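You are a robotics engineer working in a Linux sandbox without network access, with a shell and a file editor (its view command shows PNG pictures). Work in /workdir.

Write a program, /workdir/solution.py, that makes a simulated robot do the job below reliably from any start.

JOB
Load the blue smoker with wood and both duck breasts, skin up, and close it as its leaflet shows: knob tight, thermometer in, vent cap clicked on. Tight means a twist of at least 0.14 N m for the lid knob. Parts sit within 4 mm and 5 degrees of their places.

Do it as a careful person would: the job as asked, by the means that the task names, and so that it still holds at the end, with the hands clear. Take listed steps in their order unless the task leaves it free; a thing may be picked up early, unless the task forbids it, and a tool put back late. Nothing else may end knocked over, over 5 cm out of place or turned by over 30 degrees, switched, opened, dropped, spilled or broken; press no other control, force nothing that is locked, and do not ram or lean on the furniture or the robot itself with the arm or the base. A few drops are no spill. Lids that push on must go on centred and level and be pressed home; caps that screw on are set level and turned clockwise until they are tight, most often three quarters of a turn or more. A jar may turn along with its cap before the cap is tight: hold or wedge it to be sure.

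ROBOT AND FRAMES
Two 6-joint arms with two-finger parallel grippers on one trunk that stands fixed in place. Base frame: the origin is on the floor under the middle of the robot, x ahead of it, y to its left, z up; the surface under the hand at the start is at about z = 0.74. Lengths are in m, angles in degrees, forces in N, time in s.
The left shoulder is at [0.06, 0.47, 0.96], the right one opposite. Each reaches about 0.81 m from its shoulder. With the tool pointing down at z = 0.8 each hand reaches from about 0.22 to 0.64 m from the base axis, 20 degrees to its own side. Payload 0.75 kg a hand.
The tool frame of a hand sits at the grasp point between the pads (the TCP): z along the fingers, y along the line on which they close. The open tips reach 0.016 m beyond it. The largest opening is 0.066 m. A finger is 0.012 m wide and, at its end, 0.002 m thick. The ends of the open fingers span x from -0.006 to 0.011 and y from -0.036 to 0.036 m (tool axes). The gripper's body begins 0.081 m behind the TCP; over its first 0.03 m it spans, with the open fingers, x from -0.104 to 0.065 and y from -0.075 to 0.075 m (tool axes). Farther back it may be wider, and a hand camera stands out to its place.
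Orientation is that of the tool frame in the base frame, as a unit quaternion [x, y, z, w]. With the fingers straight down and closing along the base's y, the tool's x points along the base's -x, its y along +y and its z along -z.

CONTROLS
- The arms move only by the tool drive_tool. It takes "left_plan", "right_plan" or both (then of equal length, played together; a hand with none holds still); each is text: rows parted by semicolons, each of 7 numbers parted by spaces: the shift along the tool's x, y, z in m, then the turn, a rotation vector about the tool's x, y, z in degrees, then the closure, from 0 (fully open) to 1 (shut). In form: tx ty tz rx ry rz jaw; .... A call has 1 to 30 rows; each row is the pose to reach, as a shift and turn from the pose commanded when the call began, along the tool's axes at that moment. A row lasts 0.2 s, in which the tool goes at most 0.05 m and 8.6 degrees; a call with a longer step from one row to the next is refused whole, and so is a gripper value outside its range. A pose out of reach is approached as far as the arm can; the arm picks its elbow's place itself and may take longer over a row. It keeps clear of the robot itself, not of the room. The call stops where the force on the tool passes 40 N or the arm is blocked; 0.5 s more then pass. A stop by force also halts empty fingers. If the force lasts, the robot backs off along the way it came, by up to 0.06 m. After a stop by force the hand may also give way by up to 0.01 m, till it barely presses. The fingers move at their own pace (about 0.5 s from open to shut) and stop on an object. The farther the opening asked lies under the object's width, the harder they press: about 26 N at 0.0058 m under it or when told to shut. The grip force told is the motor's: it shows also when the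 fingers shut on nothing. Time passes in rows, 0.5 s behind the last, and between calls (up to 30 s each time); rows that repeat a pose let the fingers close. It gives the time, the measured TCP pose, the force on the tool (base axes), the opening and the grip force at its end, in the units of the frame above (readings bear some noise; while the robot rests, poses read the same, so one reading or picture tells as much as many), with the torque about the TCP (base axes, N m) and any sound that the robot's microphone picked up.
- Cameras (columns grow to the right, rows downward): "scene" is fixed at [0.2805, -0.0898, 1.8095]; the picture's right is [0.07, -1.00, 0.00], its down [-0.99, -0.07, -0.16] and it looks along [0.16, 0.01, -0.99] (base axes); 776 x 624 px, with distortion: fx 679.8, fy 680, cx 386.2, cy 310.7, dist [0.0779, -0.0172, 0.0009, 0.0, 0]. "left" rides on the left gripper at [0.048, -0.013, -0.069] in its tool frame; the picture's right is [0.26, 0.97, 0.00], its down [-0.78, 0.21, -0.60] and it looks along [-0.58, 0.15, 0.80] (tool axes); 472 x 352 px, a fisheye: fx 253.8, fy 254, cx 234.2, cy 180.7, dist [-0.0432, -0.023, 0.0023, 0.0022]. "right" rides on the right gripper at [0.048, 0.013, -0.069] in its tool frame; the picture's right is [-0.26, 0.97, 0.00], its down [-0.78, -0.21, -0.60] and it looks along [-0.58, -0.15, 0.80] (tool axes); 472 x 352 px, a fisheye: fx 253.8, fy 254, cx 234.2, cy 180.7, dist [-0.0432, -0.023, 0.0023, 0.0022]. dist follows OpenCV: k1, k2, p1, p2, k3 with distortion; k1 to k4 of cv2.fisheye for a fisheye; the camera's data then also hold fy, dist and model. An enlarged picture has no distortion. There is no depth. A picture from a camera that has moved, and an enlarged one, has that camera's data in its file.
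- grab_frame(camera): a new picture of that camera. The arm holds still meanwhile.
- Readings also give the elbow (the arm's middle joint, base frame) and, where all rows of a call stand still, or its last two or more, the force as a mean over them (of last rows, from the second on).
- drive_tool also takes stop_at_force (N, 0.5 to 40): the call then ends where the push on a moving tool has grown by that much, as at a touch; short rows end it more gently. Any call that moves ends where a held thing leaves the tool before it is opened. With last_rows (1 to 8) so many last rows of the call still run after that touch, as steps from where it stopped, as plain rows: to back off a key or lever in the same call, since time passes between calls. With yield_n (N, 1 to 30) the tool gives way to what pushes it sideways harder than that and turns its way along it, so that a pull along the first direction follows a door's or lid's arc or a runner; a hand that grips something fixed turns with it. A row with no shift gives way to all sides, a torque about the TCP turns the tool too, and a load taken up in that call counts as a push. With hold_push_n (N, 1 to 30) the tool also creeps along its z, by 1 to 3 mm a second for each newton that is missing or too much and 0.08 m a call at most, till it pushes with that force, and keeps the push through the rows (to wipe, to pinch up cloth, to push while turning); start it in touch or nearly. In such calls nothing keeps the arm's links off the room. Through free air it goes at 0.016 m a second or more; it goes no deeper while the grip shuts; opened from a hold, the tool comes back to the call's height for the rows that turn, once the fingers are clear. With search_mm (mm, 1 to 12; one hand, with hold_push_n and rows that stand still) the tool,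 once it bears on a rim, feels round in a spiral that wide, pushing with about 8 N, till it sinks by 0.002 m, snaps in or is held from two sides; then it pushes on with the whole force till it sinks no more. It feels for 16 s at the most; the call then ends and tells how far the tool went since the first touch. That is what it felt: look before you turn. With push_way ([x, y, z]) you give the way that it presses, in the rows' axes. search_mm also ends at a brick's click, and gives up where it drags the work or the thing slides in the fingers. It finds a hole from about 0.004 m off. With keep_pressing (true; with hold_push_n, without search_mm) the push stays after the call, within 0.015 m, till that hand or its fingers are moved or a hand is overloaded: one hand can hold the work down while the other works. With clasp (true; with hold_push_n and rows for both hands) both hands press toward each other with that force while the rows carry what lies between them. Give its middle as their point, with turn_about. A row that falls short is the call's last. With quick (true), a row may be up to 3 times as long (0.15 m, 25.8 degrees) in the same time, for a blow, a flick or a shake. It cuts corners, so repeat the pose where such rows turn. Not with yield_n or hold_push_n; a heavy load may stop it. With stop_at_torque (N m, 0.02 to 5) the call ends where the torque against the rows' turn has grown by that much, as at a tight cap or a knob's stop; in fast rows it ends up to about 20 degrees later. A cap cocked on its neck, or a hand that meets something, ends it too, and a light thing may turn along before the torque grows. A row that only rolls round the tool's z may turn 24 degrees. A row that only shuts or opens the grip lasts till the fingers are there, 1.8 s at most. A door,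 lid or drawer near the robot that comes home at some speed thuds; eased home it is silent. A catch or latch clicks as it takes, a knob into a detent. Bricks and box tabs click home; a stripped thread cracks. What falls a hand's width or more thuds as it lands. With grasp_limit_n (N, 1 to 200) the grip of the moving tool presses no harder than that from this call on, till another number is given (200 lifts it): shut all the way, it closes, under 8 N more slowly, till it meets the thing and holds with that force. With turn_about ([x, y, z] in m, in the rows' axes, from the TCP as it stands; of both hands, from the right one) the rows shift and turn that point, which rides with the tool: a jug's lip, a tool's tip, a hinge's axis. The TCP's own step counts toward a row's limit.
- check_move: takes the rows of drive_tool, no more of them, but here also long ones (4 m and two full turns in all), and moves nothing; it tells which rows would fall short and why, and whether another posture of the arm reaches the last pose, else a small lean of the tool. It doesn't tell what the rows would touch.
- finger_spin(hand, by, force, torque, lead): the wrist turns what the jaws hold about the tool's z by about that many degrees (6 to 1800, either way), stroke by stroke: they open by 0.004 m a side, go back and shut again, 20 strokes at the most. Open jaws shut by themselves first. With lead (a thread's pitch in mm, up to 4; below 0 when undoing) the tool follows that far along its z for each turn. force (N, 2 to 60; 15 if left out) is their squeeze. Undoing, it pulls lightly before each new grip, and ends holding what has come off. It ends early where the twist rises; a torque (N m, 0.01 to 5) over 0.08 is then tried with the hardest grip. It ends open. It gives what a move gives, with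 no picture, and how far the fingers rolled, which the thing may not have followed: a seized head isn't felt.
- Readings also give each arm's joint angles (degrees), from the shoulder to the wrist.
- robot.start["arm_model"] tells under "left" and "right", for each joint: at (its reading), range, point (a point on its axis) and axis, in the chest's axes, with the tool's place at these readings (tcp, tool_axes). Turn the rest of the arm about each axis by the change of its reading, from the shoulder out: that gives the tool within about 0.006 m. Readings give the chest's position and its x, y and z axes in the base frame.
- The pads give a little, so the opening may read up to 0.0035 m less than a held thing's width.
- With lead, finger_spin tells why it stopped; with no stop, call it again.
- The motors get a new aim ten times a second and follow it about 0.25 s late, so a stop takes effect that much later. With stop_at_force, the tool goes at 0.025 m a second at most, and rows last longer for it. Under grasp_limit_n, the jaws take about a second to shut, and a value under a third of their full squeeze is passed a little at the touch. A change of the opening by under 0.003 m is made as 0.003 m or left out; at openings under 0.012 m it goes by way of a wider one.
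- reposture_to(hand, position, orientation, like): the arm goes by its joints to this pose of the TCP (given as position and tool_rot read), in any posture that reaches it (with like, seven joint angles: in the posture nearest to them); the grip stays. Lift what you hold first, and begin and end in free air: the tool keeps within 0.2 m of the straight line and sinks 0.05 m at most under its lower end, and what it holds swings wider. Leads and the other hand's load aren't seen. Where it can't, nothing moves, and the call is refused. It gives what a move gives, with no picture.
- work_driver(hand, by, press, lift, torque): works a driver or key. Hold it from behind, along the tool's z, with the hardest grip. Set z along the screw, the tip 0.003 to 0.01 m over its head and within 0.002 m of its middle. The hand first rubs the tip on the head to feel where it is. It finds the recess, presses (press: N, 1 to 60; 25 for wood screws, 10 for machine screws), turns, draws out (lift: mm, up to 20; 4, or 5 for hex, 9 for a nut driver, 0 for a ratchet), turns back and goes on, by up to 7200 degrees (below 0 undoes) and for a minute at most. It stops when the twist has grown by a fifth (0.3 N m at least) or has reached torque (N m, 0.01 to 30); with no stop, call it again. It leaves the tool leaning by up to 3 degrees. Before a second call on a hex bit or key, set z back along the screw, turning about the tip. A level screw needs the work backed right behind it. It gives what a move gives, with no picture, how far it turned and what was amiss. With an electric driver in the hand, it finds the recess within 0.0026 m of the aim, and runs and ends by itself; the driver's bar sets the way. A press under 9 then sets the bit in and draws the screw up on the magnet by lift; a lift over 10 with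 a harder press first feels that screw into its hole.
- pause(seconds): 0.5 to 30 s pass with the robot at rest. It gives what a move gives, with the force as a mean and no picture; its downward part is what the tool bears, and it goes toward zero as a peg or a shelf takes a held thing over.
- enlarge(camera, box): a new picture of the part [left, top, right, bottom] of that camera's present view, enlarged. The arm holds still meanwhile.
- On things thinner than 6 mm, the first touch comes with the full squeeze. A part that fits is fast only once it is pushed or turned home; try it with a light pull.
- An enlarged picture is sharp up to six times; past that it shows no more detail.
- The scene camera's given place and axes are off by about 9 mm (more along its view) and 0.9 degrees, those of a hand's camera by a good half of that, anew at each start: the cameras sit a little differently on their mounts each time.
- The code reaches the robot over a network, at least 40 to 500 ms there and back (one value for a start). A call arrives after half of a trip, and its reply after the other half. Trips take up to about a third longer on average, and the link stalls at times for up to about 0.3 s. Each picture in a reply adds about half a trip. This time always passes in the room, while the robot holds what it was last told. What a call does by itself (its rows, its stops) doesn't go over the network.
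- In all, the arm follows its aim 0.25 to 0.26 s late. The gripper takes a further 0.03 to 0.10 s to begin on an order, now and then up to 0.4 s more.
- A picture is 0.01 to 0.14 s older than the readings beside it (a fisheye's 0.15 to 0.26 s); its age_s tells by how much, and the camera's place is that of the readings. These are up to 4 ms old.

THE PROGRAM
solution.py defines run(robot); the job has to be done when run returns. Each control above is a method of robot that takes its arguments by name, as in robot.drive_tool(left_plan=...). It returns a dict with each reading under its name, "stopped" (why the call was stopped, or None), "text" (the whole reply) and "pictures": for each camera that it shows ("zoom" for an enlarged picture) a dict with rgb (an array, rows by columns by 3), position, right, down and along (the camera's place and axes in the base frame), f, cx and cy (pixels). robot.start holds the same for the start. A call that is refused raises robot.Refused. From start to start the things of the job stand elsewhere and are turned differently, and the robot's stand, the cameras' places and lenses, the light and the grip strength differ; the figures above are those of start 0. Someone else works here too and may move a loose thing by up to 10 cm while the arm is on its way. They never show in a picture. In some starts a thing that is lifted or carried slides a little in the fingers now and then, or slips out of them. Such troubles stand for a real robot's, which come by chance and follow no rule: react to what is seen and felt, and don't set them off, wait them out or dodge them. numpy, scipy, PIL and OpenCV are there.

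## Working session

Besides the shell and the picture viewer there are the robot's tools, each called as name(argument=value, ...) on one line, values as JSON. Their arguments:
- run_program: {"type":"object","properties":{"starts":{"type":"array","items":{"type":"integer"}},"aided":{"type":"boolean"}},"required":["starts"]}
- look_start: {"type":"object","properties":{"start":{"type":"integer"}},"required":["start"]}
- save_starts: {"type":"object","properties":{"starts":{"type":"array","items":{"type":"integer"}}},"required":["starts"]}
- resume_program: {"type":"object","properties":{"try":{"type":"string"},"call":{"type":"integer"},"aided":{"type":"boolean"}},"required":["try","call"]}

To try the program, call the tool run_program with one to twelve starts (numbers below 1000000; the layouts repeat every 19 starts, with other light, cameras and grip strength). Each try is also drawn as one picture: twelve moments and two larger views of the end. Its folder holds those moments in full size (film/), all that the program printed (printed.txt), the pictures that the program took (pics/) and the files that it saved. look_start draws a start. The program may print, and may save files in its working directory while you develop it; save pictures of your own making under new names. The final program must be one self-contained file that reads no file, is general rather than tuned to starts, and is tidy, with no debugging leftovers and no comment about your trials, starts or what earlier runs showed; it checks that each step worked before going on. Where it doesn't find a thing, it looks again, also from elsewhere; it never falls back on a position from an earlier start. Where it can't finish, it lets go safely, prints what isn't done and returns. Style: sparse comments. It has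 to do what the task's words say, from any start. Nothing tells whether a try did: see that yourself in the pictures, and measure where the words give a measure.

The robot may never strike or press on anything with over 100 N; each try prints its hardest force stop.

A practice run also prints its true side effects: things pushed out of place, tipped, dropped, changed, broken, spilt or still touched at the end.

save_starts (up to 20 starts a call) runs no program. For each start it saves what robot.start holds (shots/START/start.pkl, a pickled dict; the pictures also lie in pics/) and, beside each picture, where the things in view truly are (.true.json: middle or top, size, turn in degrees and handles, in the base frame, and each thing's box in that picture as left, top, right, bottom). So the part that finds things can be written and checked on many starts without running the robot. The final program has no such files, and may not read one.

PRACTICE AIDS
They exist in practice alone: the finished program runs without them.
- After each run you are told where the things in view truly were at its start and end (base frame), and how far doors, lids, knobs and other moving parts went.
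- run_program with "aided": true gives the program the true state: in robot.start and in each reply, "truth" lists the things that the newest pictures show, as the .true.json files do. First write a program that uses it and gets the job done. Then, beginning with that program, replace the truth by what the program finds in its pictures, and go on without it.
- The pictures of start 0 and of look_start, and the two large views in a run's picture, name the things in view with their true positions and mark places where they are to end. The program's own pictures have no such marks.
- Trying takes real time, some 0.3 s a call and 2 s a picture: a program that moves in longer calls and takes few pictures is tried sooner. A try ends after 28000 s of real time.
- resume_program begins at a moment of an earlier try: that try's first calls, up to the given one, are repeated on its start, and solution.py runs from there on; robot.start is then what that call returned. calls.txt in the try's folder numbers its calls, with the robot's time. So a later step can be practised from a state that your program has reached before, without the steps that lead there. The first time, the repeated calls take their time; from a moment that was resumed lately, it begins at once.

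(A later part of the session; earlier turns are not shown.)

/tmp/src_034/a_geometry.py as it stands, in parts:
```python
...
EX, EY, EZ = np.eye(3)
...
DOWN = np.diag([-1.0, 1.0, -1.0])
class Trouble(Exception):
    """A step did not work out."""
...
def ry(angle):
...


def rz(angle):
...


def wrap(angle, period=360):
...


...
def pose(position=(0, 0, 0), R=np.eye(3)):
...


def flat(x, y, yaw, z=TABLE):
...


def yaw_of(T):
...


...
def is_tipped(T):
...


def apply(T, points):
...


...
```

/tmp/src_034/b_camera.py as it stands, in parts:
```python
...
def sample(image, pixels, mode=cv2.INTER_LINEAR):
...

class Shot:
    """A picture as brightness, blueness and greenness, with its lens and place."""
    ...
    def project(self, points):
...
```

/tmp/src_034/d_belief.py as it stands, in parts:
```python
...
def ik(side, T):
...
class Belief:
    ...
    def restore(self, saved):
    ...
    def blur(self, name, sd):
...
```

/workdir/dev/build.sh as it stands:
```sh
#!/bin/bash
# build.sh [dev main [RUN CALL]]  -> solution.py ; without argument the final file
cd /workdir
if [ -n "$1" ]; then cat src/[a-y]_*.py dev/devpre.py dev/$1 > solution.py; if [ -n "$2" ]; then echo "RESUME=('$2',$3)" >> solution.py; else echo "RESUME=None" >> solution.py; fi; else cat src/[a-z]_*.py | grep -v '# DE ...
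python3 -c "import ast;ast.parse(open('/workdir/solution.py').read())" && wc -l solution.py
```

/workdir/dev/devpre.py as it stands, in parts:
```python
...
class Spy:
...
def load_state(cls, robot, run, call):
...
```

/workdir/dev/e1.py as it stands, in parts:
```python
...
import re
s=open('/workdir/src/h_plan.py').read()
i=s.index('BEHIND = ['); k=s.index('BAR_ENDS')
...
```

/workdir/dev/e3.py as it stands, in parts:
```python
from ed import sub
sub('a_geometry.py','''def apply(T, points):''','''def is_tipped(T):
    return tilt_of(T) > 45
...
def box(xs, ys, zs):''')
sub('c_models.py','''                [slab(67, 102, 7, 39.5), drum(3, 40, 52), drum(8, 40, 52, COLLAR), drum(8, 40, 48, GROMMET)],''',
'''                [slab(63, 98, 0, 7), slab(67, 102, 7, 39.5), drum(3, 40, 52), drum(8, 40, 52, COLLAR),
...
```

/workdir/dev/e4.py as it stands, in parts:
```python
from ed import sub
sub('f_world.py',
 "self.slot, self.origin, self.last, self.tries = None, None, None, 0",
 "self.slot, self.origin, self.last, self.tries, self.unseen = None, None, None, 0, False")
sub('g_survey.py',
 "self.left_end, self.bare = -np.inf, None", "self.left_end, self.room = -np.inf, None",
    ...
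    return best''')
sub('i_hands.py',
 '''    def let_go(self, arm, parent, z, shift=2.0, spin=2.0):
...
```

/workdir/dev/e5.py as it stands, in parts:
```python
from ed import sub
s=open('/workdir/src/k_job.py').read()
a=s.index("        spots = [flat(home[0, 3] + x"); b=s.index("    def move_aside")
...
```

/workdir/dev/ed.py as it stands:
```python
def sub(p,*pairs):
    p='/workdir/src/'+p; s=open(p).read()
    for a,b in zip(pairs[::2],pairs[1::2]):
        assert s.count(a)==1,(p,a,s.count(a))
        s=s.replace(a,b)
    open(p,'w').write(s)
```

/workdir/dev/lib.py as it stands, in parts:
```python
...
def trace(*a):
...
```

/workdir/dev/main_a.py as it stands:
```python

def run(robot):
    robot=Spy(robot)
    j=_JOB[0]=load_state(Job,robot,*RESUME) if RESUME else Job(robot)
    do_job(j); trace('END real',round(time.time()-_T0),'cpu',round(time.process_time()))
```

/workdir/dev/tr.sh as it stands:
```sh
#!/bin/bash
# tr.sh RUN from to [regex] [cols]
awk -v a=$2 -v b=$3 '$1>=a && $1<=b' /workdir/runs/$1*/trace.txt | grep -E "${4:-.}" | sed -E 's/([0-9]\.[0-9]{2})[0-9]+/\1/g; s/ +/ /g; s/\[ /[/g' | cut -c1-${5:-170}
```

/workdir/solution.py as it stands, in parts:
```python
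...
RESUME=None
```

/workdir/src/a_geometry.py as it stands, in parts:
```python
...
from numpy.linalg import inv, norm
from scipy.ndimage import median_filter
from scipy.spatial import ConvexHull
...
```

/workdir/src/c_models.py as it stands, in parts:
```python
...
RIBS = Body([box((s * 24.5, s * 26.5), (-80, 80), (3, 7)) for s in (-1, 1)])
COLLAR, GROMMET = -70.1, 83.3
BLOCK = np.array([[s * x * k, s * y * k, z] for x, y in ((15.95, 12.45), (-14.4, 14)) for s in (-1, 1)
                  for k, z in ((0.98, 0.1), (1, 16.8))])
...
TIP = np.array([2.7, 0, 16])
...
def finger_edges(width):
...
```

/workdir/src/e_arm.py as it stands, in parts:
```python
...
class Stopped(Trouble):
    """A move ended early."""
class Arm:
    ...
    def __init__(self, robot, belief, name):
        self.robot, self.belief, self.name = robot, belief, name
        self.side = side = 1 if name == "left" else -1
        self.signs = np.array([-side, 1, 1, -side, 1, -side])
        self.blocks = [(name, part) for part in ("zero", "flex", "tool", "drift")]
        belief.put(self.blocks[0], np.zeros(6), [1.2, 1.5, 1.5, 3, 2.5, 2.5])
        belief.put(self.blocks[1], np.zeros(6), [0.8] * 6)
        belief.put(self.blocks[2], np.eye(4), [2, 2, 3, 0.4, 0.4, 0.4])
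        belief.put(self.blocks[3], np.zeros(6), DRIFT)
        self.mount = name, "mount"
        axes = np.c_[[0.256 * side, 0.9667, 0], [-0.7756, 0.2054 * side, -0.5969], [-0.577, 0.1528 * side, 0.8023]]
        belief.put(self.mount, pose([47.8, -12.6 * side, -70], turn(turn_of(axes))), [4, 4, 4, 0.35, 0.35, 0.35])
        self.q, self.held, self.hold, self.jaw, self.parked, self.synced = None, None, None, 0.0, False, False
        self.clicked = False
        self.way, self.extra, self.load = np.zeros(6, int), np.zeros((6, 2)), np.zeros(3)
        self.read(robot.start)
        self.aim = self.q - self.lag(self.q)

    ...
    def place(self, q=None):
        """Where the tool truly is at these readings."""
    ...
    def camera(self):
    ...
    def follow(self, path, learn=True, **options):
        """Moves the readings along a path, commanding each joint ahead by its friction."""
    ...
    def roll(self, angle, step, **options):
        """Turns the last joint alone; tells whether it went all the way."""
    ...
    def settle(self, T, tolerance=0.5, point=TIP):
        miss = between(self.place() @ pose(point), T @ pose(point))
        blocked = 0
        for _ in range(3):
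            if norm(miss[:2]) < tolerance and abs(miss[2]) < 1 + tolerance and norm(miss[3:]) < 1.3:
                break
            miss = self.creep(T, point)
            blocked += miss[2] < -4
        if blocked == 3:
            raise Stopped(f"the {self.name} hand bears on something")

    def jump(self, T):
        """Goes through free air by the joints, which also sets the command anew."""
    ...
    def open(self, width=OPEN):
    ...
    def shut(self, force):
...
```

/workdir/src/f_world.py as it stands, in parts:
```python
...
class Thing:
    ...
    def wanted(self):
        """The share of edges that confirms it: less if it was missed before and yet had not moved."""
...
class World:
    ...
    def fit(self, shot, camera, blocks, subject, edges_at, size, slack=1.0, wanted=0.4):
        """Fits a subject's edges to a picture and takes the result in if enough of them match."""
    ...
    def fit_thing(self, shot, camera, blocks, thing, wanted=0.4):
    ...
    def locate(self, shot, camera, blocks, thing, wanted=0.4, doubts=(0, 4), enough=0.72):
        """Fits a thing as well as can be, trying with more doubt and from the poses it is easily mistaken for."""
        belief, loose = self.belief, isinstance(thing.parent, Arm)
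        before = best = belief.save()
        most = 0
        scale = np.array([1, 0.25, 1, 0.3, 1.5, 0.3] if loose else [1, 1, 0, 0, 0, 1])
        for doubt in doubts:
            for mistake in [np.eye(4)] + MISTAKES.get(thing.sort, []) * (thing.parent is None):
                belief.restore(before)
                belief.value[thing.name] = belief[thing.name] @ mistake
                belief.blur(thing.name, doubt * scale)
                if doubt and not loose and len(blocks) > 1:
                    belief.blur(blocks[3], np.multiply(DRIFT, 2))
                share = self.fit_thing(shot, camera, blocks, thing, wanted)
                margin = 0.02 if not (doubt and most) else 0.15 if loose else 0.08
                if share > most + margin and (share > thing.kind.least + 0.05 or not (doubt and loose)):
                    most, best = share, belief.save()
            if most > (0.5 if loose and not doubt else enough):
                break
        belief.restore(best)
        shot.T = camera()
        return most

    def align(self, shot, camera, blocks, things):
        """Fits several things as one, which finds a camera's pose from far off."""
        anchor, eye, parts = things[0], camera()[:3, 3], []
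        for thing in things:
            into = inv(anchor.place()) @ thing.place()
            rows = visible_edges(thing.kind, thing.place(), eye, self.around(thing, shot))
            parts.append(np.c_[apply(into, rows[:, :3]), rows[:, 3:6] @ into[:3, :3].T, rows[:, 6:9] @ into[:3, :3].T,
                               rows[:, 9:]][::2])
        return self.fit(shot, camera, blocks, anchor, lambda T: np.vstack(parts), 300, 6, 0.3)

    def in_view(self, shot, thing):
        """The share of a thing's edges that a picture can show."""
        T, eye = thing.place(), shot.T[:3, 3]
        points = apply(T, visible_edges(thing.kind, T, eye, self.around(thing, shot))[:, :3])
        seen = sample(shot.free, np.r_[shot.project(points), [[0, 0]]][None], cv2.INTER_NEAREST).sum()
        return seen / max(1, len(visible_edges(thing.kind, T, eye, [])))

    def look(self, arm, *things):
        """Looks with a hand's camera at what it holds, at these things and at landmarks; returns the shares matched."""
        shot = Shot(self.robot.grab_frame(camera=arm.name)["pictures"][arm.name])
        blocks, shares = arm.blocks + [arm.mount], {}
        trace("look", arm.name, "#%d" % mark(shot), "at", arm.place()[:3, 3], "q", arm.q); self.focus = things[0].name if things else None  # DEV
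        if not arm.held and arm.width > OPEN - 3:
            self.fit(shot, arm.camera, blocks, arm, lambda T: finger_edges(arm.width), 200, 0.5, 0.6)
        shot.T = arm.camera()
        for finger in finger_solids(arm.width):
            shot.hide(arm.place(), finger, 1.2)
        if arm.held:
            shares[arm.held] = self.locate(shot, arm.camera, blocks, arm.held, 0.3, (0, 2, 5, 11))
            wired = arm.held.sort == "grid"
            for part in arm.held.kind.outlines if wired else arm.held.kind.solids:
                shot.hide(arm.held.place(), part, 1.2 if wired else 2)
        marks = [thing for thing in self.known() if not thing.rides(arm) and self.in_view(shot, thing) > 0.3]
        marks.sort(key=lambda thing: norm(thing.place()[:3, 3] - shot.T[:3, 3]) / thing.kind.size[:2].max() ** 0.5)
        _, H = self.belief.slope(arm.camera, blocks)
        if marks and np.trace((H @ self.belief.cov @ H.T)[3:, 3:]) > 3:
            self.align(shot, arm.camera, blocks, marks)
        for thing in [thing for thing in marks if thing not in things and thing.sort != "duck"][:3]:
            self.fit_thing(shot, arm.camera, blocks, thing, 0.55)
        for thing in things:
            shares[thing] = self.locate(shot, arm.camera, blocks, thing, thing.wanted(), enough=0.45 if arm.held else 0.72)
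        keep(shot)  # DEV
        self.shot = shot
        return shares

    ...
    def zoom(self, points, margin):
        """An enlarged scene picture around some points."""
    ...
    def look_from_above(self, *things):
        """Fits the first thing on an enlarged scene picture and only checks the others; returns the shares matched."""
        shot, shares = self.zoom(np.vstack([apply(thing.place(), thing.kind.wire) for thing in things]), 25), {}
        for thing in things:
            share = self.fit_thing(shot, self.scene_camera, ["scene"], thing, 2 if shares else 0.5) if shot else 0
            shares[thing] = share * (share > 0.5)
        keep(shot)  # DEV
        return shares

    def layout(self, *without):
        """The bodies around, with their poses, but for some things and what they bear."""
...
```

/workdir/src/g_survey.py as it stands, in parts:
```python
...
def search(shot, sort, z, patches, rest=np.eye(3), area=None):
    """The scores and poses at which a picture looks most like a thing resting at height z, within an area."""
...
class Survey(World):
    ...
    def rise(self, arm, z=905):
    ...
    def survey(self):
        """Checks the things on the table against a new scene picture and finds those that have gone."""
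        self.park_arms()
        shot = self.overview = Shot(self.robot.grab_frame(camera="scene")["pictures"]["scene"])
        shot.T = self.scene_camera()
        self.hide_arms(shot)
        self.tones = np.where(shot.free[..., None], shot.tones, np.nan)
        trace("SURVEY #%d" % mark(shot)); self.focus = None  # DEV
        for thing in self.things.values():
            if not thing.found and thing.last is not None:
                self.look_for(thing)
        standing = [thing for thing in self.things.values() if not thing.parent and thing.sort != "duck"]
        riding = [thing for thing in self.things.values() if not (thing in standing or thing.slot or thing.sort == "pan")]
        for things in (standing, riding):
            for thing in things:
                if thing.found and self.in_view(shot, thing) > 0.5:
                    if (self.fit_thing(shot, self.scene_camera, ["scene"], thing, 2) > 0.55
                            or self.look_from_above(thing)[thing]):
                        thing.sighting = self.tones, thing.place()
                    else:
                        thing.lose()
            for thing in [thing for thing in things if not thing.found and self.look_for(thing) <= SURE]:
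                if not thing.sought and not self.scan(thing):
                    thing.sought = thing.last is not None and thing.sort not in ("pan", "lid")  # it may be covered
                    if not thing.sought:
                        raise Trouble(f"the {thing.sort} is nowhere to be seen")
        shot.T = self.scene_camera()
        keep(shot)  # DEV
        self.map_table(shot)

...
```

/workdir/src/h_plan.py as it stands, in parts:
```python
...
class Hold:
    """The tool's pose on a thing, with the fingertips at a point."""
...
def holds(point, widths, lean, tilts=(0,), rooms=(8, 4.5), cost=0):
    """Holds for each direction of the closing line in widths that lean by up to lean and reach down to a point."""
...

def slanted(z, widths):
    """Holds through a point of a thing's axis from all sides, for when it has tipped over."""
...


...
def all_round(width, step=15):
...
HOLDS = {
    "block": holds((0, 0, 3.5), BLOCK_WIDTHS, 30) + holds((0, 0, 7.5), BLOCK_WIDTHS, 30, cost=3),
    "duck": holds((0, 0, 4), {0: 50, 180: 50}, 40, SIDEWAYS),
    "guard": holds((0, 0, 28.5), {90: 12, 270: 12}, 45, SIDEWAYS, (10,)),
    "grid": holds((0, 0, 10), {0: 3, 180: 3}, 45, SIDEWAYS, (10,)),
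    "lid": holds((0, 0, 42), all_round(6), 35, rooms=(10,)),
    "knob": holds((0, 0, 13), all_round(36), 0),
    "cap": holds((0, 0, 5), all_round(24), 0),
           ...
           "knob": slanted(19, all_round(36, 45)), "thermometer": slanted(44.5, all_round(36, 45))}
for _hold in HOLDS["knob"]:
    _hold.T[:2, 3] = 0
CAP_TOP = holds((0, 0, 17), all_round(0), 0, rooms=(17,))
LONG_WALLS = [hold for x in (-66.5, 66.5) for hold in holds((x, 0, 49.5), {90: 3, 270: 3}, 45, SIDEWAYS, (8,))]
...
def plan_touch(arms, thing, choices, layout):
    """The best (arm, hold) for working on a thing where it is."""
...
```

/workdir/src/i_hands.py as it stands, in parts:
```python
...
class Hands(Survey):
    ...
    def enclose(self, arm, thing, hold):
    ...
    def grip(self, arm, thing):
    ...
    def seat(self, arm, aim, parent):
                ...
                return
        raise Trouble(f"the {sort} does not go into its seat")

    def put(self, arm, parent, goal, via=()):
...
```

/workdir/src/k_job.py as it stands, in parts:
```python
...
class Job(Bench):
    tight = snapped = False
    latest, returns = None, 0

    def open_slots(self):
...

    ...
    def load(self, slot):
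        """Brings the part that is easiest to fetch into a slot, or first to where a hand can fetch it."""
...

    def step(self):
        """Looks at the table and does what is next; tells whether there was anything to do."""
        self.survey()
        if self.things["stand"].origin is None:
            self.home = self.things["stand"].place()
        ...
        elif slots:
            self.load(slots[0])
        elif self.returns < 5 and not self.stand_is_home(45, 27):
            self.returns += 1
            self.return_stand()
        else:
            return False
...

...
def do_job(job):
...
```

View /workdir/dev/v.png

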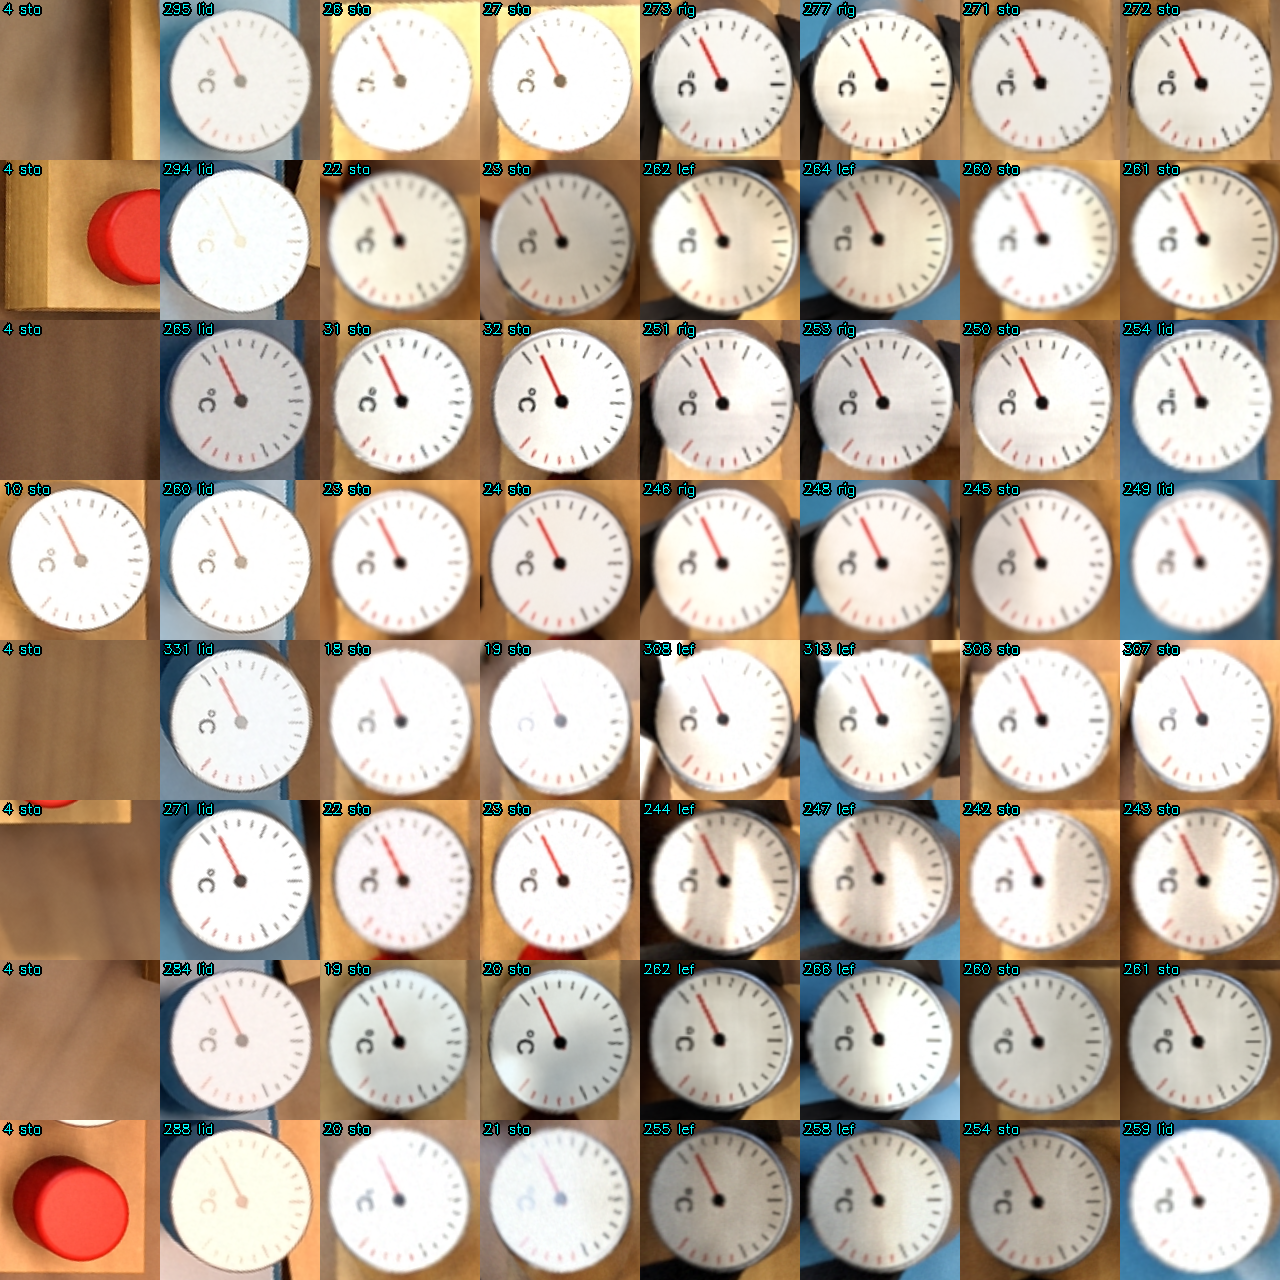

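```bash
cd /workdir/dev && for r in 036_start105 036_start32; do n=$(grep -n "GRASP thermometer" ../runs/$r/trace.txt | tail -1 | cut -d: -f1); echo == $r; tail -n +$n ../runs/$r/trace.txt | grep -E "AUDIT thermo|REST|press|lowered|INSPECT|GRASP" | sed -E 's/ +/ /g' | cut -c1-200 | head -32; done; grep -h "AUDIT thermometer vs lid" ../runs/036*/trace.txt | wc -l
```

```text
== 036_start105
781 GRASP thermometer left (-105, 0, 8) [259.1 175.4 745.9]
794 AUDIT thermometer vs world err [-9.1 0.7 0.3] yaw 0.1 tilt est 0.1 true 0 
800 AUDIT thermometer vs lid err [-1.4 -0.3 -0.9] yaw 4.0 tilt est 0.7 true 0 true rel [-1.5 87. 65.5] yaw -3.0
802 AUDIT thermometer vs lid err [-0.9 0.3 -1.1] yaw 3.7 tilt est 0.2 true 1 true rel [-0.5 85. 69.5] yaw -4.0
807 AUDIT thermometer vs lid err [-1.2 0.4 -1.8] yaw 3.9 tilt est 0.6 true 1 true rel [ 0.5 84. 53.5] yaw -4.0
808 lowered to 34.2 rest 35.6 [-0.7 1.9 -1.3 0.2 -0.2 0.1]
809 lowered to 29.0 rest 31.4 [-1.2 -0.6 -2.4 -0.5 -0.1 0.1]
810 lowered to 23.8 rest 30.1 [-0.6 1.6 -6.4 -0.1 -0.2 0. ]
810 REST thermometer 30.100009954252528
811 press left 6 {'search_mm': 4} at [377. 14.9 876. ] F [ 1.4 -1. 1.7] stopped in row 12 (left hand): it sank and bears again, or is held from two sides; the commanded pose is now the measured one
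811 REST after search 8.076172475918042
815 AUDIT thermometer vs lid err [1.7 0.6 0.5] yaw 7.2 tilt est 0.2 true 0 true rel [ 0.6 83. 13.5] yaw -7.0
818 INSPECT thermometer 0.93 [-0.1 83. 14. ] 0.3 0.0
818 AUDIT thermometer vs lid err [0. 1. 0.5] yaw 7.3 tilt est 0.3 true 0 true rel [ 0.6 83. 13.5] yaw -7.0
818 GRASP stand left (0, 10, 8) [259.2 157.5 739.8]
843 lowered to 17.1 rest 19.5 [-2.1 0.8 -2.4 0.4 0.5 -0. ]
844 lowered to 12.2 rest 11.4 [-0.5 -0.6 0.8 0. -0. -0.1]
845 lowered to 7.3 rest 6.0 [-1.3 0.2 1.3 0.1 0.1 0.2]
846 lowered to 2.4 rest 2.1 [-1.2 0. 0.3 0.1 0.1 0. ]
847 lowered to -2.5 rest 1.2 [-1.2 0.4 -3.7 -0. -0. 0.1]
855 INSPECT thermometer 0.89 [-0.2 82.9 14. ] 0.5 0.0
855 AUDIT thermometer vs lid err [-0.1 1. 0.5] yaw 7.3 tilt est 0.3 true 0 true rel [ 0.6 83. 13.5] yaw -7.0
855 GRASP stand left (-91, 18, 0) [470.8 47.4 740. ]
870 INSPECT thermometer 0.93 [-0.2 82.9 14. ] 0.5 0.0
870 AUDIT thermometer vs lid err [-0.1 1.1 0.5] yaw 7.5 tilt est 0.3 true 0 true rel [ 0.6 83. 13.5] yaw -7.0
870 GRASP stand left (-91, 16, 0) [433.8 43.3 740. ]
885 INSPECT thermometer 0.92 [-0.2 82.9 13.8] 0.4 0.0
885 AUDIT thermometer vs lid err [-0.1 1. 0.3] yaw 7.6 tilt est 0.3 true 0 true rel [ 0.6 83. 13.5] yaw -7.0
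== 036_start32
776 GRASP thermometer left (-105, 0, 8) [257.6 177.3 745.5]
791 AUDIT thermometer vs world err [-3.4 -1.4 -0. ] yaw 0.2 tilt est 0.1 true 0 
797 AUDIT thermometer vs lid err [ 0.2 -1.5 0.7] yaw 0.7 tilt est 0.1 true 0 true rel [-2. 83. 66.5] yaw -1.0
802 AUDIT thermometer vs lid err [ 0.7 -1.7 0.2] yaw 0.8 tilt est 0.6 true 1 true rel [-2. 81. 50.5] yaw -1.0
806 AUDIT thermometer vs lid err [ 0.5 -2. -1.5] yaw 0.7 tilt est 0.8 true 0 true rel [-1. 84. 53.5] yaw 0.0
810 AUDIT thermometer vs lid err [ 1. -1.6 -0.4] yaw 0.8 tilt est 0.8 true 0 true rel [ 0. 82. 53.5] yaw -1.0
811 lowered to 34.2 rest 35.4 [-1.3 1.3 -1.1 0.5 0.5 0.2]
812 lowered to 29.0 rest 30.6 [ 1. -1.2 -1.6 -0.1 -0.2 -0.3]
813 lowered to 23.8 rest 30.2 [-1.1 1.4 -6.4 0.4 0.2 -0.1]
813 REST thermometer 30.155278644135706
814 press left 6 {'search_mm': 4} at [378.9 -3.2 864.4] F [ 8.8 -12.8 5.2] stopped in row 12 (left hand): the force on the tool passed its limit at 40 N (the readings are from after the stop); the com
814 REST after search -0.7072590758887145
818 AUDIT thermometer vs lid err [ 3.1 -2.3 0.5] yaw 1.8 tilt est 0.0 true 0 true rel [ 0. 83. 13.5] yaw -2.0
821 INSPECT thermometer 0.93 [ 0.2 83.9 13.9] 0.6 0.0
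821 AUDIT thermometer vs lid err [ 0.9 -1.4 0.5] yaw 1.8 tilt est 0.0 true 0 true rel [ 0. 83. 13.5] yaw -2.0
821 GRASP stand left (180, 10, 8) [258. 159.5 739.5]
845 lowered to 17.1 rest 19.8 [-3. 2.6 -2.7 0.3 0.7 0.3]
846 lowered to 12.2 rest 13.0 [-0.5 1. -0.8 -0.1 -0.1 -0.2]
847 lowered to 7.3 rest 6.7 [-0.3 0.7 0.6 -0.2 -0.2 -0.2]
848 lowered to 2.4 rest 3.6 [-1.1 0.9 -1.2 -0.1 -0. -0.2]
849 lowered to -2.5 rest 0.5 [-1.2 0.9 -3. -0.1 -0. -0.2]
857 INSPECT thermometer 0.92 [ 0.1 83.5 13.9] 0.3 0.0
857 AUDIT thermometer vs lid err [ 0.5 -1.3 0.4] yaw 1.8 tilt est 0.0 true 0 true rel [ 0. 83. 13.5] yaw -2.0
857 GRASP stand left (-91, 18, 0) [482.2 68.8 740. ]
872 INSPECT thermometer 0.92 [ 0.1 83.5 13.9] 0.2 0.0
872 AUDIT thermometer vs lid err [ 0.5 -1.2 0.4] yaw 1.8 tilt est 0.0 true 0 true rel [ 0. 83. 13.5] yaw -2.0
60
```

```bash
cd /workdir/dev && cat > dial2.py <<'EOF'
from lib import *
def dial(shot,T):
    angles=np.arange(360); radii=np.linspace(3,11.5,12)
    rays=np.array([rz(a)[:,0] for a in angles])[:,None]*radii[:,None]+52.8*EZ
    red=-sample(shot.tones,shot.project(apply(T,rays))).sum(2)
    red-=np.median(red,0)
    prof=np.percentile(red,30,axis=1); a=int(cv2.GaussianBlur(np.tile(prof,3),(0,0),2).ravel()[360:720].argmax())
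    across=np.linspace(-1.5,1.5,31)
    pts=np.dstack([np.tile(radii[:,None],31),np.tile(across,(12,1)),np.full((12,31),52.8)])
    r=-sample(shot.tones,shot.project(apply(T@pose(R=rz(a)),pts))).sum(2)
    w=np.maximum(0,r-(r.max(1,keepdims=True)+r.min(1,keepdims=True))/2)
    off=(w@across)/(w.sum(1)+1e-9)
    return a,a+np.degrees(np.polyfit(radii,off,1)[0]),prof.max()
R=[]
for d in sorted(glob.glob('/workdir/runs/03[56]*')):
    for f in sorted(glob.glob(d+'/shot*.pkl')):
        n=int(f[-7:-4]); D=pickle.load(open(f,'rb')); t=[t for t in D['truth'] if t['name']=='lid thermometer']
        if not t or n<100: continue
        sort,T,par=D['state']['thermometer']
        c=apply(T,[0,0,52.5]); 
        if D['lens']['f']/norm(c-D['T'][:3,3])<1.8: continue
        s=Shot(D['lens']); s.T=D['T']; px=s.project(c[None])[0]
        if not (20<px[0]<s.size[0]-20 and 20<px[1]<s.size[1]-20): continue
        if not s.fisheye and par!='lid': continue
        if not s.fisheye and not any(len(u) and norm(u.mean(0)-px)<15 for u,w in D['dbg']): continue
        a,b,p=dial(s,T); e=yaw_of(T)-t[0]['yaw']
        R.append((s.fisheye+(par in('left','right')),wrap(a+e-205),wrap(b+e-205),p,int(d.split('start')[1]),n))
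R=np.array(R)
for k in range(3):
    r=R[R[:,0]==k]; print(k,len(r)); print(np.percentile(r[:,1:4],[0,5,25,50,75,95,100],axis=0)); print(r[abs(r[:,2])>3])
EOF
python3 dial2.py
```

```text
0 35
[[-2.03  0.57  0.04]
 [-1.32  0.67  0.04]
 [-0.71  0.79  0.15]
 [-0.12  1.24  0.28]
 [ 0.81  1.46  0.55]
 [ 1.38  1.8   0.68]
 [ 1.46  2.26  0.83]]
[]
1 90
[[-165.9  -176.47    0.04]
 [  -5.96   -2.14    0.2 ]
 [  -0.9     0.75    0.38]
 [   0.28    1.19    0.46]
 [   1.39    1.48    0.64]
 [   3.26    1.98    0.91]
 [ 166.39   89.1     1.06]]
[[   1.     -1.73   -3.84    0.46   30.    201.  ]
 [   1.   -121.46 -127.09    0.07  100.    232.  ]
 [   1.    166.39 -176.47    0.9   103.    100.  ]
 [   1.   -147.9  -149.25    0.04  104.    236.  ]
 [   1.   -165.9  -160.29    0.13  104.    237.  ]
 [   1.     92.1    89.1     1.06  104.    238.  ]]
2 44
[[-8.12  0.14  0.21]
 [-4.84  0.32  0.37]
 [-2.55  0.6   0.55]
 [-0.08  0.89  0.69]
 [ 0.54  1.23  0.91]
 [ 2.1   1.72  1.03]
 [ 2.41  2.18  1.1 ]]
[]
```

```bash
cd /workdir/dev && cat > e6.py <<'EOF'
from ed import sub
sub('a_geometry.py','from scipy.ndimage import median_filter','from scipy.ndimage import gaussian_filter1d, median_filter')
sub('e_arm.py','''        self.q, self.held, self.hold, self.jaw, self.parked, self.synced = None, None, None, 0.0, False, False
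        self.clicked = False
''','''        self.q, self.held, self.hold, self.jaw = None, None, None, 0.0
        self.parked = self.synced = self.calibrated = self.clicked = False
''',
'''            blocked += miss[2] < -4
        if blocked == 3:
            raise Stopped(f"the {self.name} hand bears on something")
''','''            blocked += miss[2] < -4
            if blocked == 3 or self.reply[self.name + "_contact_force"][2] > 21:
                raise Stopped(f"the {self.name} hand bears on something")
''')
sub('c_models.py','COLLAR, GROMMET = -70.1, 83.3\n','COLLAR, GROMMET, NEEDLE = -70.1, 83.3, 206\n')
sub('f_world.py','''        belief.restore(best)
        shot.T = camera()
        return most
''','''        belief.restore(best)
        shot.T = camera()
        if most and thing.sort == "thermometer" and not is_tipped(thing.place()):
            self.read_dial(shot, thing, 20 if shot.fisheye else 180)
        return most

    def read_dial(self, shot, thing, limit):
        """Corrects the thermometer's turn about its stem, by less than a limit, from where its needle points."""
        def redness(points):
            return -sample(shot.tones, shot.project(apply(thing.place(), points + 52.8 * EZ))).sum(2)

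        radii, across = np.linspace(3, 11.5, 12), np.linspace(-1.5, 1.5, 31)
        axes = np.array([rz(NEEDLE + angle).T for angle in range(360)])
        rays = redness(radii[:, None] * axes[:, None, 0])
        angle = gaussian_filter1d(np.percentile(rays - np.median(rays, 0), 30, axis=1), 2, mode="wrap").argmax()
        strip = redness(radii[:, None, None] * axes[angle, 0] + across[:, None] * axes[angle, 1])
        weight = np.maximum(1e-9, 2 * strip - strip.max(1, keepdims=True) - strip.min(1, keepdims=True))
        angle = wrap(angle + np.degrees(np.polyfit(radii, weight @ across / weight.sum(1), 1)[0]))
        trace("  dial", round(angle, 1))  # DEV
        if abs(angle) < limit:
            self.belief.value[thing.name] = self.belief[thing.name] @ pose(R=rz(angle))
''',
'''    def look(self, arm, *things):
        """Looks with a hand's camera at what it holds, at these things and at landmarks; returns the shares matched."""
        shot = Shot(self.robot.grab_frame(camera=arm.name)["pictures"][arm.name])
        blocks, shares = arm.blocks + [arm.mount], {}
''','''    def grab(self, camera):
        return Shot(self.robot.grab_frame(camera=camera)["pictures"][camera])

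    def fit_fingers(self, shot, arm, wanted):
        return self.fit(shot, arm.camera, arm.blocks + [arm.mount], arm, lambda T: finger_edges(arm.width), 200, 0.5,
                        wanted)

    def calibrate(self, arm):
        """Finds where a hand's camera sits by the fingers, seen against one background after another."""
        for k, (x, yaw) in enumerate(itertools.product((360, 440, 280), (0, 60, -60))):
            arm.jump(pose([x, 200 * arm.side, 990], rz(yaw) @ DOWN))
            arm.open()
            self.focus = arm.name  # DEV
            if self.fit_fingers(self.grab(arm.name), arm, 0.92 - 0.03 * k):
                break
        arm.calibrated = True

    def look(self, arm, *things):
        """Looks with a hand's camera at what it holds, at these things and at landmarks; returns the shares matched."""
        shot, blocks, shares = self.grab(arm.name), arm.blocks + [arm.mount], {}
''',
'''            self.fit(shot, arm.camera, blocks, arm, lambda T: finger_edges(arm.width), 200, 0.5, 0.6)
''','''            self.fit_fingers(shot, arm, 0.6)
''',
'''        for thing in things:
            shares[thing] = self.locate(shot, arm.camera, blocks, thing, thing.wanted(), enough=0.45 if arm.held else 0.72)
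''','''        doubts = (0,) if arm.held and arm.held.kind.size.max() > 150 else (0, 4)  # a wide load hides too much
        for thing in things:
            shares[thing] = self.locate(shot, arm.camera, blocks, thing, thing.wanted(), doubts,
                                        0.45 if arm.held else 0.72)
''',
'''        """Fits the first thing on an enlarged scene picture and only checks the others; returns the shares matched."""
        shot, shares = self.zoom(np.vstack([apply(thing.place(), thing.kind.wire) for thing in things]), 25), {}
        for thing in things:
            share = self.fit_thing(shot, self.scene_camera, ["scene"], thing, 2 if shares else 0.5) if shot else 0
            shares[thing] = share * (share > 0.5)
''','''        """Fits things on an enlarged scene picture; returns the shares matched."""
        shot = self.zoom(np.vstack([apply(thing.place(), thing.kind.wire) for thing in things]), 25)
        shares = {thing: self.fit_thing(shot, self.scene_camera, ["scene"], thing, 0.5) if shot else 0
                  for thing in things}
''')
sub('g_survey.py','''shot = self.overview = Shot(self.robot.grab_frame(camera="scene")["pictures"]["scene"])''','''shot = self.overview = self.grab("scene")''')
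sub('i_hands.py','''                return
        raise Trouble(f"the {sort} does not go into its seat")''','''                return
            self.belief.blur(parent.blocks[-1], [1, 1, 0, 0, 0, 0.5])
        raise Trouble(f"the {sort} does not go into its seat")''')
sub('h_plan.py','''def slanted(z, widths):''','''def coaxial(z):
    """Holds from which the last joint alone turns a knob or dial."""
    turns = [rz(yaw) @ DOWN for yaw in range(0, 360, 15)]
    return [Hold(R @ TIP + (16 + z) * EZ, R, 36, room, room < 7) for R in turns for room in (8, 4.5)]


def slanted(z, widths):''',
'''    "knob": holds((0, 0, 13), all_round(36), 0),''','''    "knob": coaxial(13),''',
'''for _hold in HOLDS["knob"]:
    _hold.T[:2, 3] = 0
''','''DIAL_RIM = coaxial(41)
''')
sub('k_job.py','''    latest, returns = None, 0
''','''    latest, twists, returns = None, 0, 0
''',
'''    def step(self):
        """Looks at the table and does what is next; tells whether there was anything to do."""
        self.survey()
''','''    def square_dial(self):
        """Turns the thermometer in its grommet until its dial reads the right way round."""
        dial = self.things["thermometer"]
        arm, hold = plan_touch(self.arms, dial, DIAL_RIM, self.layout(dial))
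        self.enclose(arm, dial, hold)
        angle = yaw_of(self.belief[dial.name])
        arm.roll(np.clip(arm.q[5], -150 - min(angle, 0), 150 - max(angle, 0)) - arm.q[5], 20)
        self.grip(arm, dial)
        arm.roll(angle, 5, stop_at_torque=0.2)
        arm.open(hold.opening)
        self.belief.value[dial.name] = self.belief[dial.name] @ pose(R=rz(-angle))
        self.rise(arm, 930)

    def step(self):
        """Looks at the table and does what is next; tells whether there was anything to do."""
        for arm in self.arms:
            if not arm.calibrated:
                self.calibrate(arm)
        self.survey()
''',
'''            self.load(slots[0])
''','''            self.load(slots[0])
        elif self.twists < 3 and abs(yaw_of(self.belief["thermometer"])) > 3.3:
            self.twists += 1
            self.square_dial()
''')
EOF
python3 e6.py && python3 -c "
from lib import *
print(HOLDS['knob'][3].T, HOLDS['knob'][3].point, holds((0,0,13),all_round(36),0)[3].T)"; grep -h "play" ../runs/03[56]*/trace.txt | python3 -c "
import sys,re,numpy as np
v=[float(re.findall(r'-?\d+\.?\d*',l.split(' F ')[1])[2]) for l in sys.stdin]
v=np.array(v); print(len(v),np.percentile(v,[50,90,99,99.9]),(v>17).sum(),(v>21).sum())"; grep -B1 -A1 -E "F \[ *-?[0-9.]+ +-?[0-9.]+ +(2[1-9]|3[0-9])\.[0-9]* *\]" ../runs/03[56]*/trace.txt | grep -E "play" | cut -c9-170 | head -30
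```

```text
[[-0.97 -0.26  0.    0.  ]
 [-0.26  0.97  0.    0.  ]
 [ 0.    0.   -1.   29.  ]
 [ 0.    0.    0.    1.  ]] [-2.61 -0.7  13.  ] [[-0.97 -0.26  0.    2.61]
 [-0.26  0.97  0.    0.7 ]
 [ 0.    0.   -1.   29.  ]
 [ 0.    0.    0.    1.  ]]
6251 [ 2.    5.8  13.55 31.9 ] 45 32
035_start30/trace.txt-706 play right 8 dev [ 0.1  5.8  2.  -0.  -2.2  0.2] F [-1.5 -2.4 -8.7] w 0.0 {} 
035_start34/trace.txt:142 play right 4 dev [ 0.2 -0.5  0.1  0.2  0.9 -0.1] F [-4.9 -3.4 21.6] w 29.4 {} 
036_start100/trace.txt-826 play left 8 dev [ 0.1  5.4  1.4 -0.3 -1.1  0.3] F [-0.3  1.3 -8.7] w 0.0 {} 
036_start101/trace.txt-787 play left 8 dev [ 0.1  5.7  1.5 -0.1 -1.4 -0.1] F [ 0.1 -1.4 -7.6] w 0.0 {} 
036_start104/trace.txt:195 play right 3 dev [-0.1 -0.7  0.   0.4  0.9 -0.7] F [-1.   1.6 21.3] w 11.5 {} 
036_start104/trace.txt:282 play right 4 dev [ 0.1 -1.  -0.1 -0.3  0.9 -0.5] F [ 0.3 -1.3 22.6] w 46.3 {} 
036_start104/trace.txt:283 play right 3 dev [-0.  -1.4 -0.1 -0.1  0.9 -0.8] F [-0.9 -1.6 25.8] w 46.3 {} 
036_start104/trace.txt:332 play right 3 dev [-0.1 -1.2  0.5  0.3  0.5 -0.6] F [-7.1 -6.6 22. ] w 43.7 {} 
036_start104/trace.txt:333 play right 3 dev [-0.1 -1.5  0.4  0.1  0.5 -0.4] F [-10.3 -12.3  24.5] w 43.7 {} 
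036_start104/trace.txt:350 play right 3 dev [-0.1 -1.2  0.1 -0.3  1.1 -0.6] F [-4.6 -9.4 24.5] w 46.3 {} 
036_start104/trace.txt:351 play right 3 dev [-0.1 -1.6  0.1 -0.3  1.1 -0.7] F [-11.1 -14.6  27.3] w 46.3 {} 
036_start104/trace.txt:381 play right 4 dev [-0.1 -1.3  0.1 -0.2  0.7 -0.4] F [-4.2 -5.9 23.5] w 46.3 {} 
036_start104/trace.txt:382 play right 3 dev [-0.1 -1.8  0.1 -0.1  0.6 -0.6] F [-6.2 -8.9 26.9] w 46.3 {} 
036_start104/trace.txt:436 play right 3 dev [ 0.1 -1.1  0.1  0.3  1.1 -1.2] F [-1.6 -1.6 26. ] w 45.8 {} 
036_start104/trace.txt:437 play right 3 dev [ 0.1 -1.5  0.1  0.3  1.3 -1.3] F [-7.2 -7.  28.3] w 45.8 {} 
036_start104/trace.txt:451 play right 3 dev [ 0.  -0.7 -0.1  0.3  1.  -0.7] F [-2.5 -3.4 23.3] w 45.8 {} 
036_start104/trace.txt:452 play right 3 dev [ 0.  -1.1  0.   0.4  1.1 -0.9] F [-5.7 -7.  25.4] w 45.6 {} 
036_start104/trace.txt:453 play right 3 dev [ 0.  -1.4  0.   0.4  1.2 -1. ] F [-7.9 -9.3 31.3] w 45.6 {} 
036_start104/trace.txt:455 play right 5 dev [ 0.6 -1.4  0.   0.3  0.6  0.2] F [-7.9 -3.7 25. ] w 29.8 {'grasp_limit_n': 200} 
036_start104/trace.txt-456 play right 8 dev [ 0.1  2.5  0.6  0.3 -0.1 -0.3] F [ -1.3  -0.8 -11. ] w 29.8 {} 
036_start104/trace.txt:501 play right 5 dev [-0.2 -0.8 -0.   0.3  0.6 -0.5] F [ 1.1 -0.7 23.5] w 32.2 {} 
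036_start104/trace.txt:502 play right 4 dev [-0.2 -1.2 -0.   0.3  0.8 -0.9] F [-6.8 -4.8 27.2] w 32.2 {} 
036_start104/trace.txt:503 play right 3 dev [-0.2 -1.7 -0.   0.2  0.9 -1.1] F [-5.  -4.3 34.7] w 32.4 {} 
036_start104/trace.txt:520 play right 3 dev [-0.2 -1.   0.1  0.3  0.5 -0.7] F [-1.3 -1.5 24.5] w 32.2 {} 
036_start104/trace.txt:521 play right 3 dev [-0.2 -1.5  0.1  0.3  0.6 -0.8] F [-7.3 -5.2 26.5] w 32.2 {} 
036_start104/trace.txt:522 play right 3 dev [-0.2 -1.9  0.1  0.3  0.7 -0.8] F [-4.1 -3.5 36.2] w 32.2 {} 
036_start104/trace.txt:541 play right 3 dev [-0.3 -0.9 -0.1  0.3  0.7 -0.3] F [ 0.3 -0.8 26.6] w 31.9 {} 
036_start104/trace.txt:542 play right 2 dev [-0.3 -1.3 -0.   0.4  0.7 -0.4] F [-2.5 -3.1 27.2] w 32.2 {} 
036_start104/trace.txt:543 play right 2 dev [-0.3 -1.6 -0.   0.4  0.8 -0.6] F [-2.8 -3.6 33.9] w 32.4 {} 
036_start104/trace.txt:560 play right 3 dev [ 0.2 -1.1 -0.1  0.2  0.8 -0.6] F [-8.9 -3.5 25.1] w 32.2 {} 
```

```bash
cd /workdir/dev && cat > e7.py <<'EOF'
from ed import sub
sub('e_arm.py','''            blocked += miss[2] < -4
            if blocked == 3 or self.reply[self.name + "_contact_force"][2] > 21:
                raise Stopped(f"the {self.name} hand bears on something")
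''','''            blocked += miss[2] < -4
            pressing = self.reply[self.name + "_contact_force"][2] > 19
            if blocked == 3 or (blocked and pressing):
                raise Stopped(f"the {self.name} hand bears on something")
            if pressing:
                break
''')
EOF
python3 e7.py; grep -n -B25 -A12 '!!!' ../runs/036_start101/trace.txt | grep -E "GRASP|!!!|jump|AUDIT|play" | cut -c1-170 | head -30; cat > main_d.py <<'EOF'

# forced drops: {sort: (index of the lift of that sort, share of the way)}
PLANS = [
 {'block': (1, .5), 'duck': (0, .5), 'knob': (0, .4), 'cap': (0, .3), 'thermometer': (0, .3)},
 {'stand': (0, .5), 'guard': (1, .5), 'grid': (0, .5), 'lid': (0, .4)},
 {'knob': (0, .8), 'cap': (0, .8), 'thermometer': (0, .8)},
 {'duck': (1, .8), 'knob': (0, .15), 'cap': (0, .55), 'thermometer': (0, .55)},
]
class Dropper(Job):
    def carry(s, arm, goal, margin):
        sort = arm.held.sort; n = s.lifts[sort] = s.lifts.get(sort, -1) + 1
        if sort not in s.plan or s.plan[sort][0] != n: return super().carry(arm, goal, margin)
        go = arm.go
        def cut(T, step=25, **k):
            if step != 20: return go(T, step, **k)
            path = arm.path(arm.place(), T, step); arm.follow(path[:max(1, int(len(path) * s.plan[sort][1]))])
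            trace('FORCED DROP', sort, arm.held.place()[:3, 3]); arm.open(arm.hold.release); arm.shut(200); raise Stopped('forced drop of the ' + sort)
        arm.go = cut
        try: super().carry(arm, goal, margin)
        finally: del arm.go
def run(robot):
    robot=Spy(robot); trace('cwd', os.getcwd())
    j=_JOB[0]=load_state(Dropper,robot,*RESUME) if RESUME else Dropper(robot)
    m = re.search(r'start(\d+)', os.getcwd()); k = int(m.group(1)) if m else int(j.arms[0].q[0] * 10)
    j.lifts = {}; j.plan = PLANS[k % len(PLANS)]; trace('PLAN', j.plan)
    do_job(j); trace('END real',round(time.time()-_T0),'cpu',round(time.process_time()))
EOF
grep -h "cwd\|PLAN" ../runs/03*/trace.txt | head -4; ./build.sh main_a.py
```

```text
328-92 GRASP block 3 left (87, 0, 8) [426.1 102.6 739.9]
329-93 jump left [428.4 104.  915. ] q [-44.4  35.4  65.6   0.2  77.6 -74.3] miss [-0.1 -0.2  0.1 -0.1 -0.3 -0.1] 
330-94 play left 3 dev [-0.2  0.3  0.7  0.1  0.1  0.1] F [-10.7   8.8   0.1] w 66.1 {'grasp_limit_n': 200} 
336-96 play left 9 dev [-0.1  0.1  0.2 -0.1 -0.   0.1] F [ 1.4 -1.6  6. ] w 46.1 {} 
344-98 play left 6 dev [ 0.2  0.4 -0.2 -0.4  0.4  0.6] F [-1.1  2.6  5.1] w 46.1 {} 
351:99 !!! the block is not where it was
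352-100 play left 13 dev [ 0.1  2.8  0.8 -0.1 -0.2  0.2] F [ 2.2 -0.8 -7. ] w 46.1 {} 
354-101 jump left [  20.  200. 1030.] q [-98.2 -15.8 113.1   0.5  81.2  -6.6] miss [ 0.2  0.4 -0.   0.   0.1  0.1] 
1410-438   AUDIT guard vs pan err [ 0.2 -0.5 -0.2] yaw -0.4 tilt est 0.1 true 0 true rel [-2.  -2.   3.5] yaw 0.0
1412-438 GRASP grid right (-179, 30, 10) [ 602.1 -142.8  740.3]
1413-439 jump right [ 593.  -153.6  915. ] q [ 21.8  51.3  41.3  28.1  75.6 -74.1] miss [ 0.1 -0.2  0.3 -0.5 -0.2  0.2] 
1414-440 play right 3 dev [ 0.2  0.2  1.1 -0.4  0.1  0.2] F [-5.2 -0.2  0.1] w 66.1 {'grasp_limit_n': 200} 
1420-442 play right 9 dev [-0.1  0.2  1.  -0.4  0.1  0.3] F [-23.6  -9.8   3.6] w 23.2 {} 
1427-444 play right 6 dev [-0.1  0.7  0.2 -0.4  0.4  0.2] F [-26.2 -10.6   4.2] w 23.2 {} 
1434:445 !!! the right arm cannot reach [ 603. -147.  775.]
1435-446 play right 12 dev [ 0.2  2.9  1.1 -0.1 -0.2 -0. ] F [ 0.2  1.9 -7.2] w 23.2 {} 
1437-447 jump right [  20. -200. 1030.] q [ 97.9 -15.7 112.3   0.   83.7   9.9] miss [-0.2  0.4 -0.1  0.1  0.  -0.1] 
0 cwd /workdir/runs/032_start20
0 PLAN {'block': (1, 0.5), 'duck': (0, 0.5), 'knob': (0, 0.4), 'cap': (0, 0.3), 'thermometer': (0, 0.3)}
0 cwd /workdir/runs/032_start21
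0 PLAN {'stand': (0, 0.5), 'guard': (1, 0.5), 'grid': (0, 0.5), 'lid': (0, 0.4)}
2302 solution.py
```

```bash
cd /workdir/dev && ./tr.sh 036_start101 442 462 "look|GRASP" 150; grep -h "look" ../runs/03[56]*/trace.txt | python3 -c "
import sys,re,numpy as np
q=np.array([[float(x) for x in re.findall(r'-?\d+\.?\d*',l.split(' q ')[1])] for l in sys.stdin if ' q ' in l])
print(np.percentile(q,[0,0.5,2,98,99.5,100],axis=0).round(1))"; python3 - <<'EOF'
from lib import *
for lean in (20,25,30,35,40,45):
  for tilt in (0,):
    h=holds((0,0,10),{180:3},45)[0]
    T=flat(602,-143,-90)@Hold(np.array([0,0,10.])+4.8*abs(ry(lean)[0,2])*EZ,rz(180)@ry(-lean)@DOWN,3,10,0).T
    U=flat(602,-143,-90)@Hold(np.array([0,0,10.])+4.8*abs(ry(lean)[0,2])*EZ,rz(0)@ry(-lean)@DOWN,3,10,0).T
    print(lean,ik(-1,T),ik(-1,U),ik(1,T),ik(1,U))
EOF
```

```text
443 look right #151 at [603.2 -146.9 823.7] q [22.3 60.3 41.2 29.4 67.8 -78.3]
445 look right #152 at [604.6 -146.6 789.3] q [22.3 64. 40.6 30.1 65.3 -80. ]
449 GRASP grid right (-179, 26, 10) [603.8 -141.1 740.4]
452 look right #155 at [594.5 -151. 914.9] q [23.9 50.6 41.3 21.9 74.4 -71.8]
454 look right #156 at [603.5 -145.2 824.3] q [24.2 58.7 42.9 23. 65.4 -75.5]
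456 look right #157 at [601.9 -145.7 789.1] q [24.3 61.3 44.5 23.8 61.8 -77. ]
[[ -72.5  -17.3   34.4  -96.    17.7 -153.1]
 [ -71.9   -7.5   38.   -50.3   23.7 -144.4]
 [ -70.1    1.8   42.4  -29.8   28.6 -139.4]
 [  66.7   58.1  136.5   44.4   85.7  141.5]
 [  69.4   62.4  143.8   54.    92.3  145.1]
 [  70.2   65.3  146.6   61.4  103.3  153.1]]
20 [ 25.26  70.9   28.05  18.86  73.12 -69.  ] None None None
25 [ 23.73  67.79  35.62  24.67  67.93 -73.91] None None None
30 [ 22.23  66.05  40.77  30.87  64.43 -79.21] None None None
35 [ 20.76  65.13  44.58  37.36  62.12 -84.81] None None None
40 [ 19.36  64.83  47.43  43.99  60.83 -90.56] None None None
45 [ 18.03  65.06  49.51  50.61  60.47 -96.26] None None None
```

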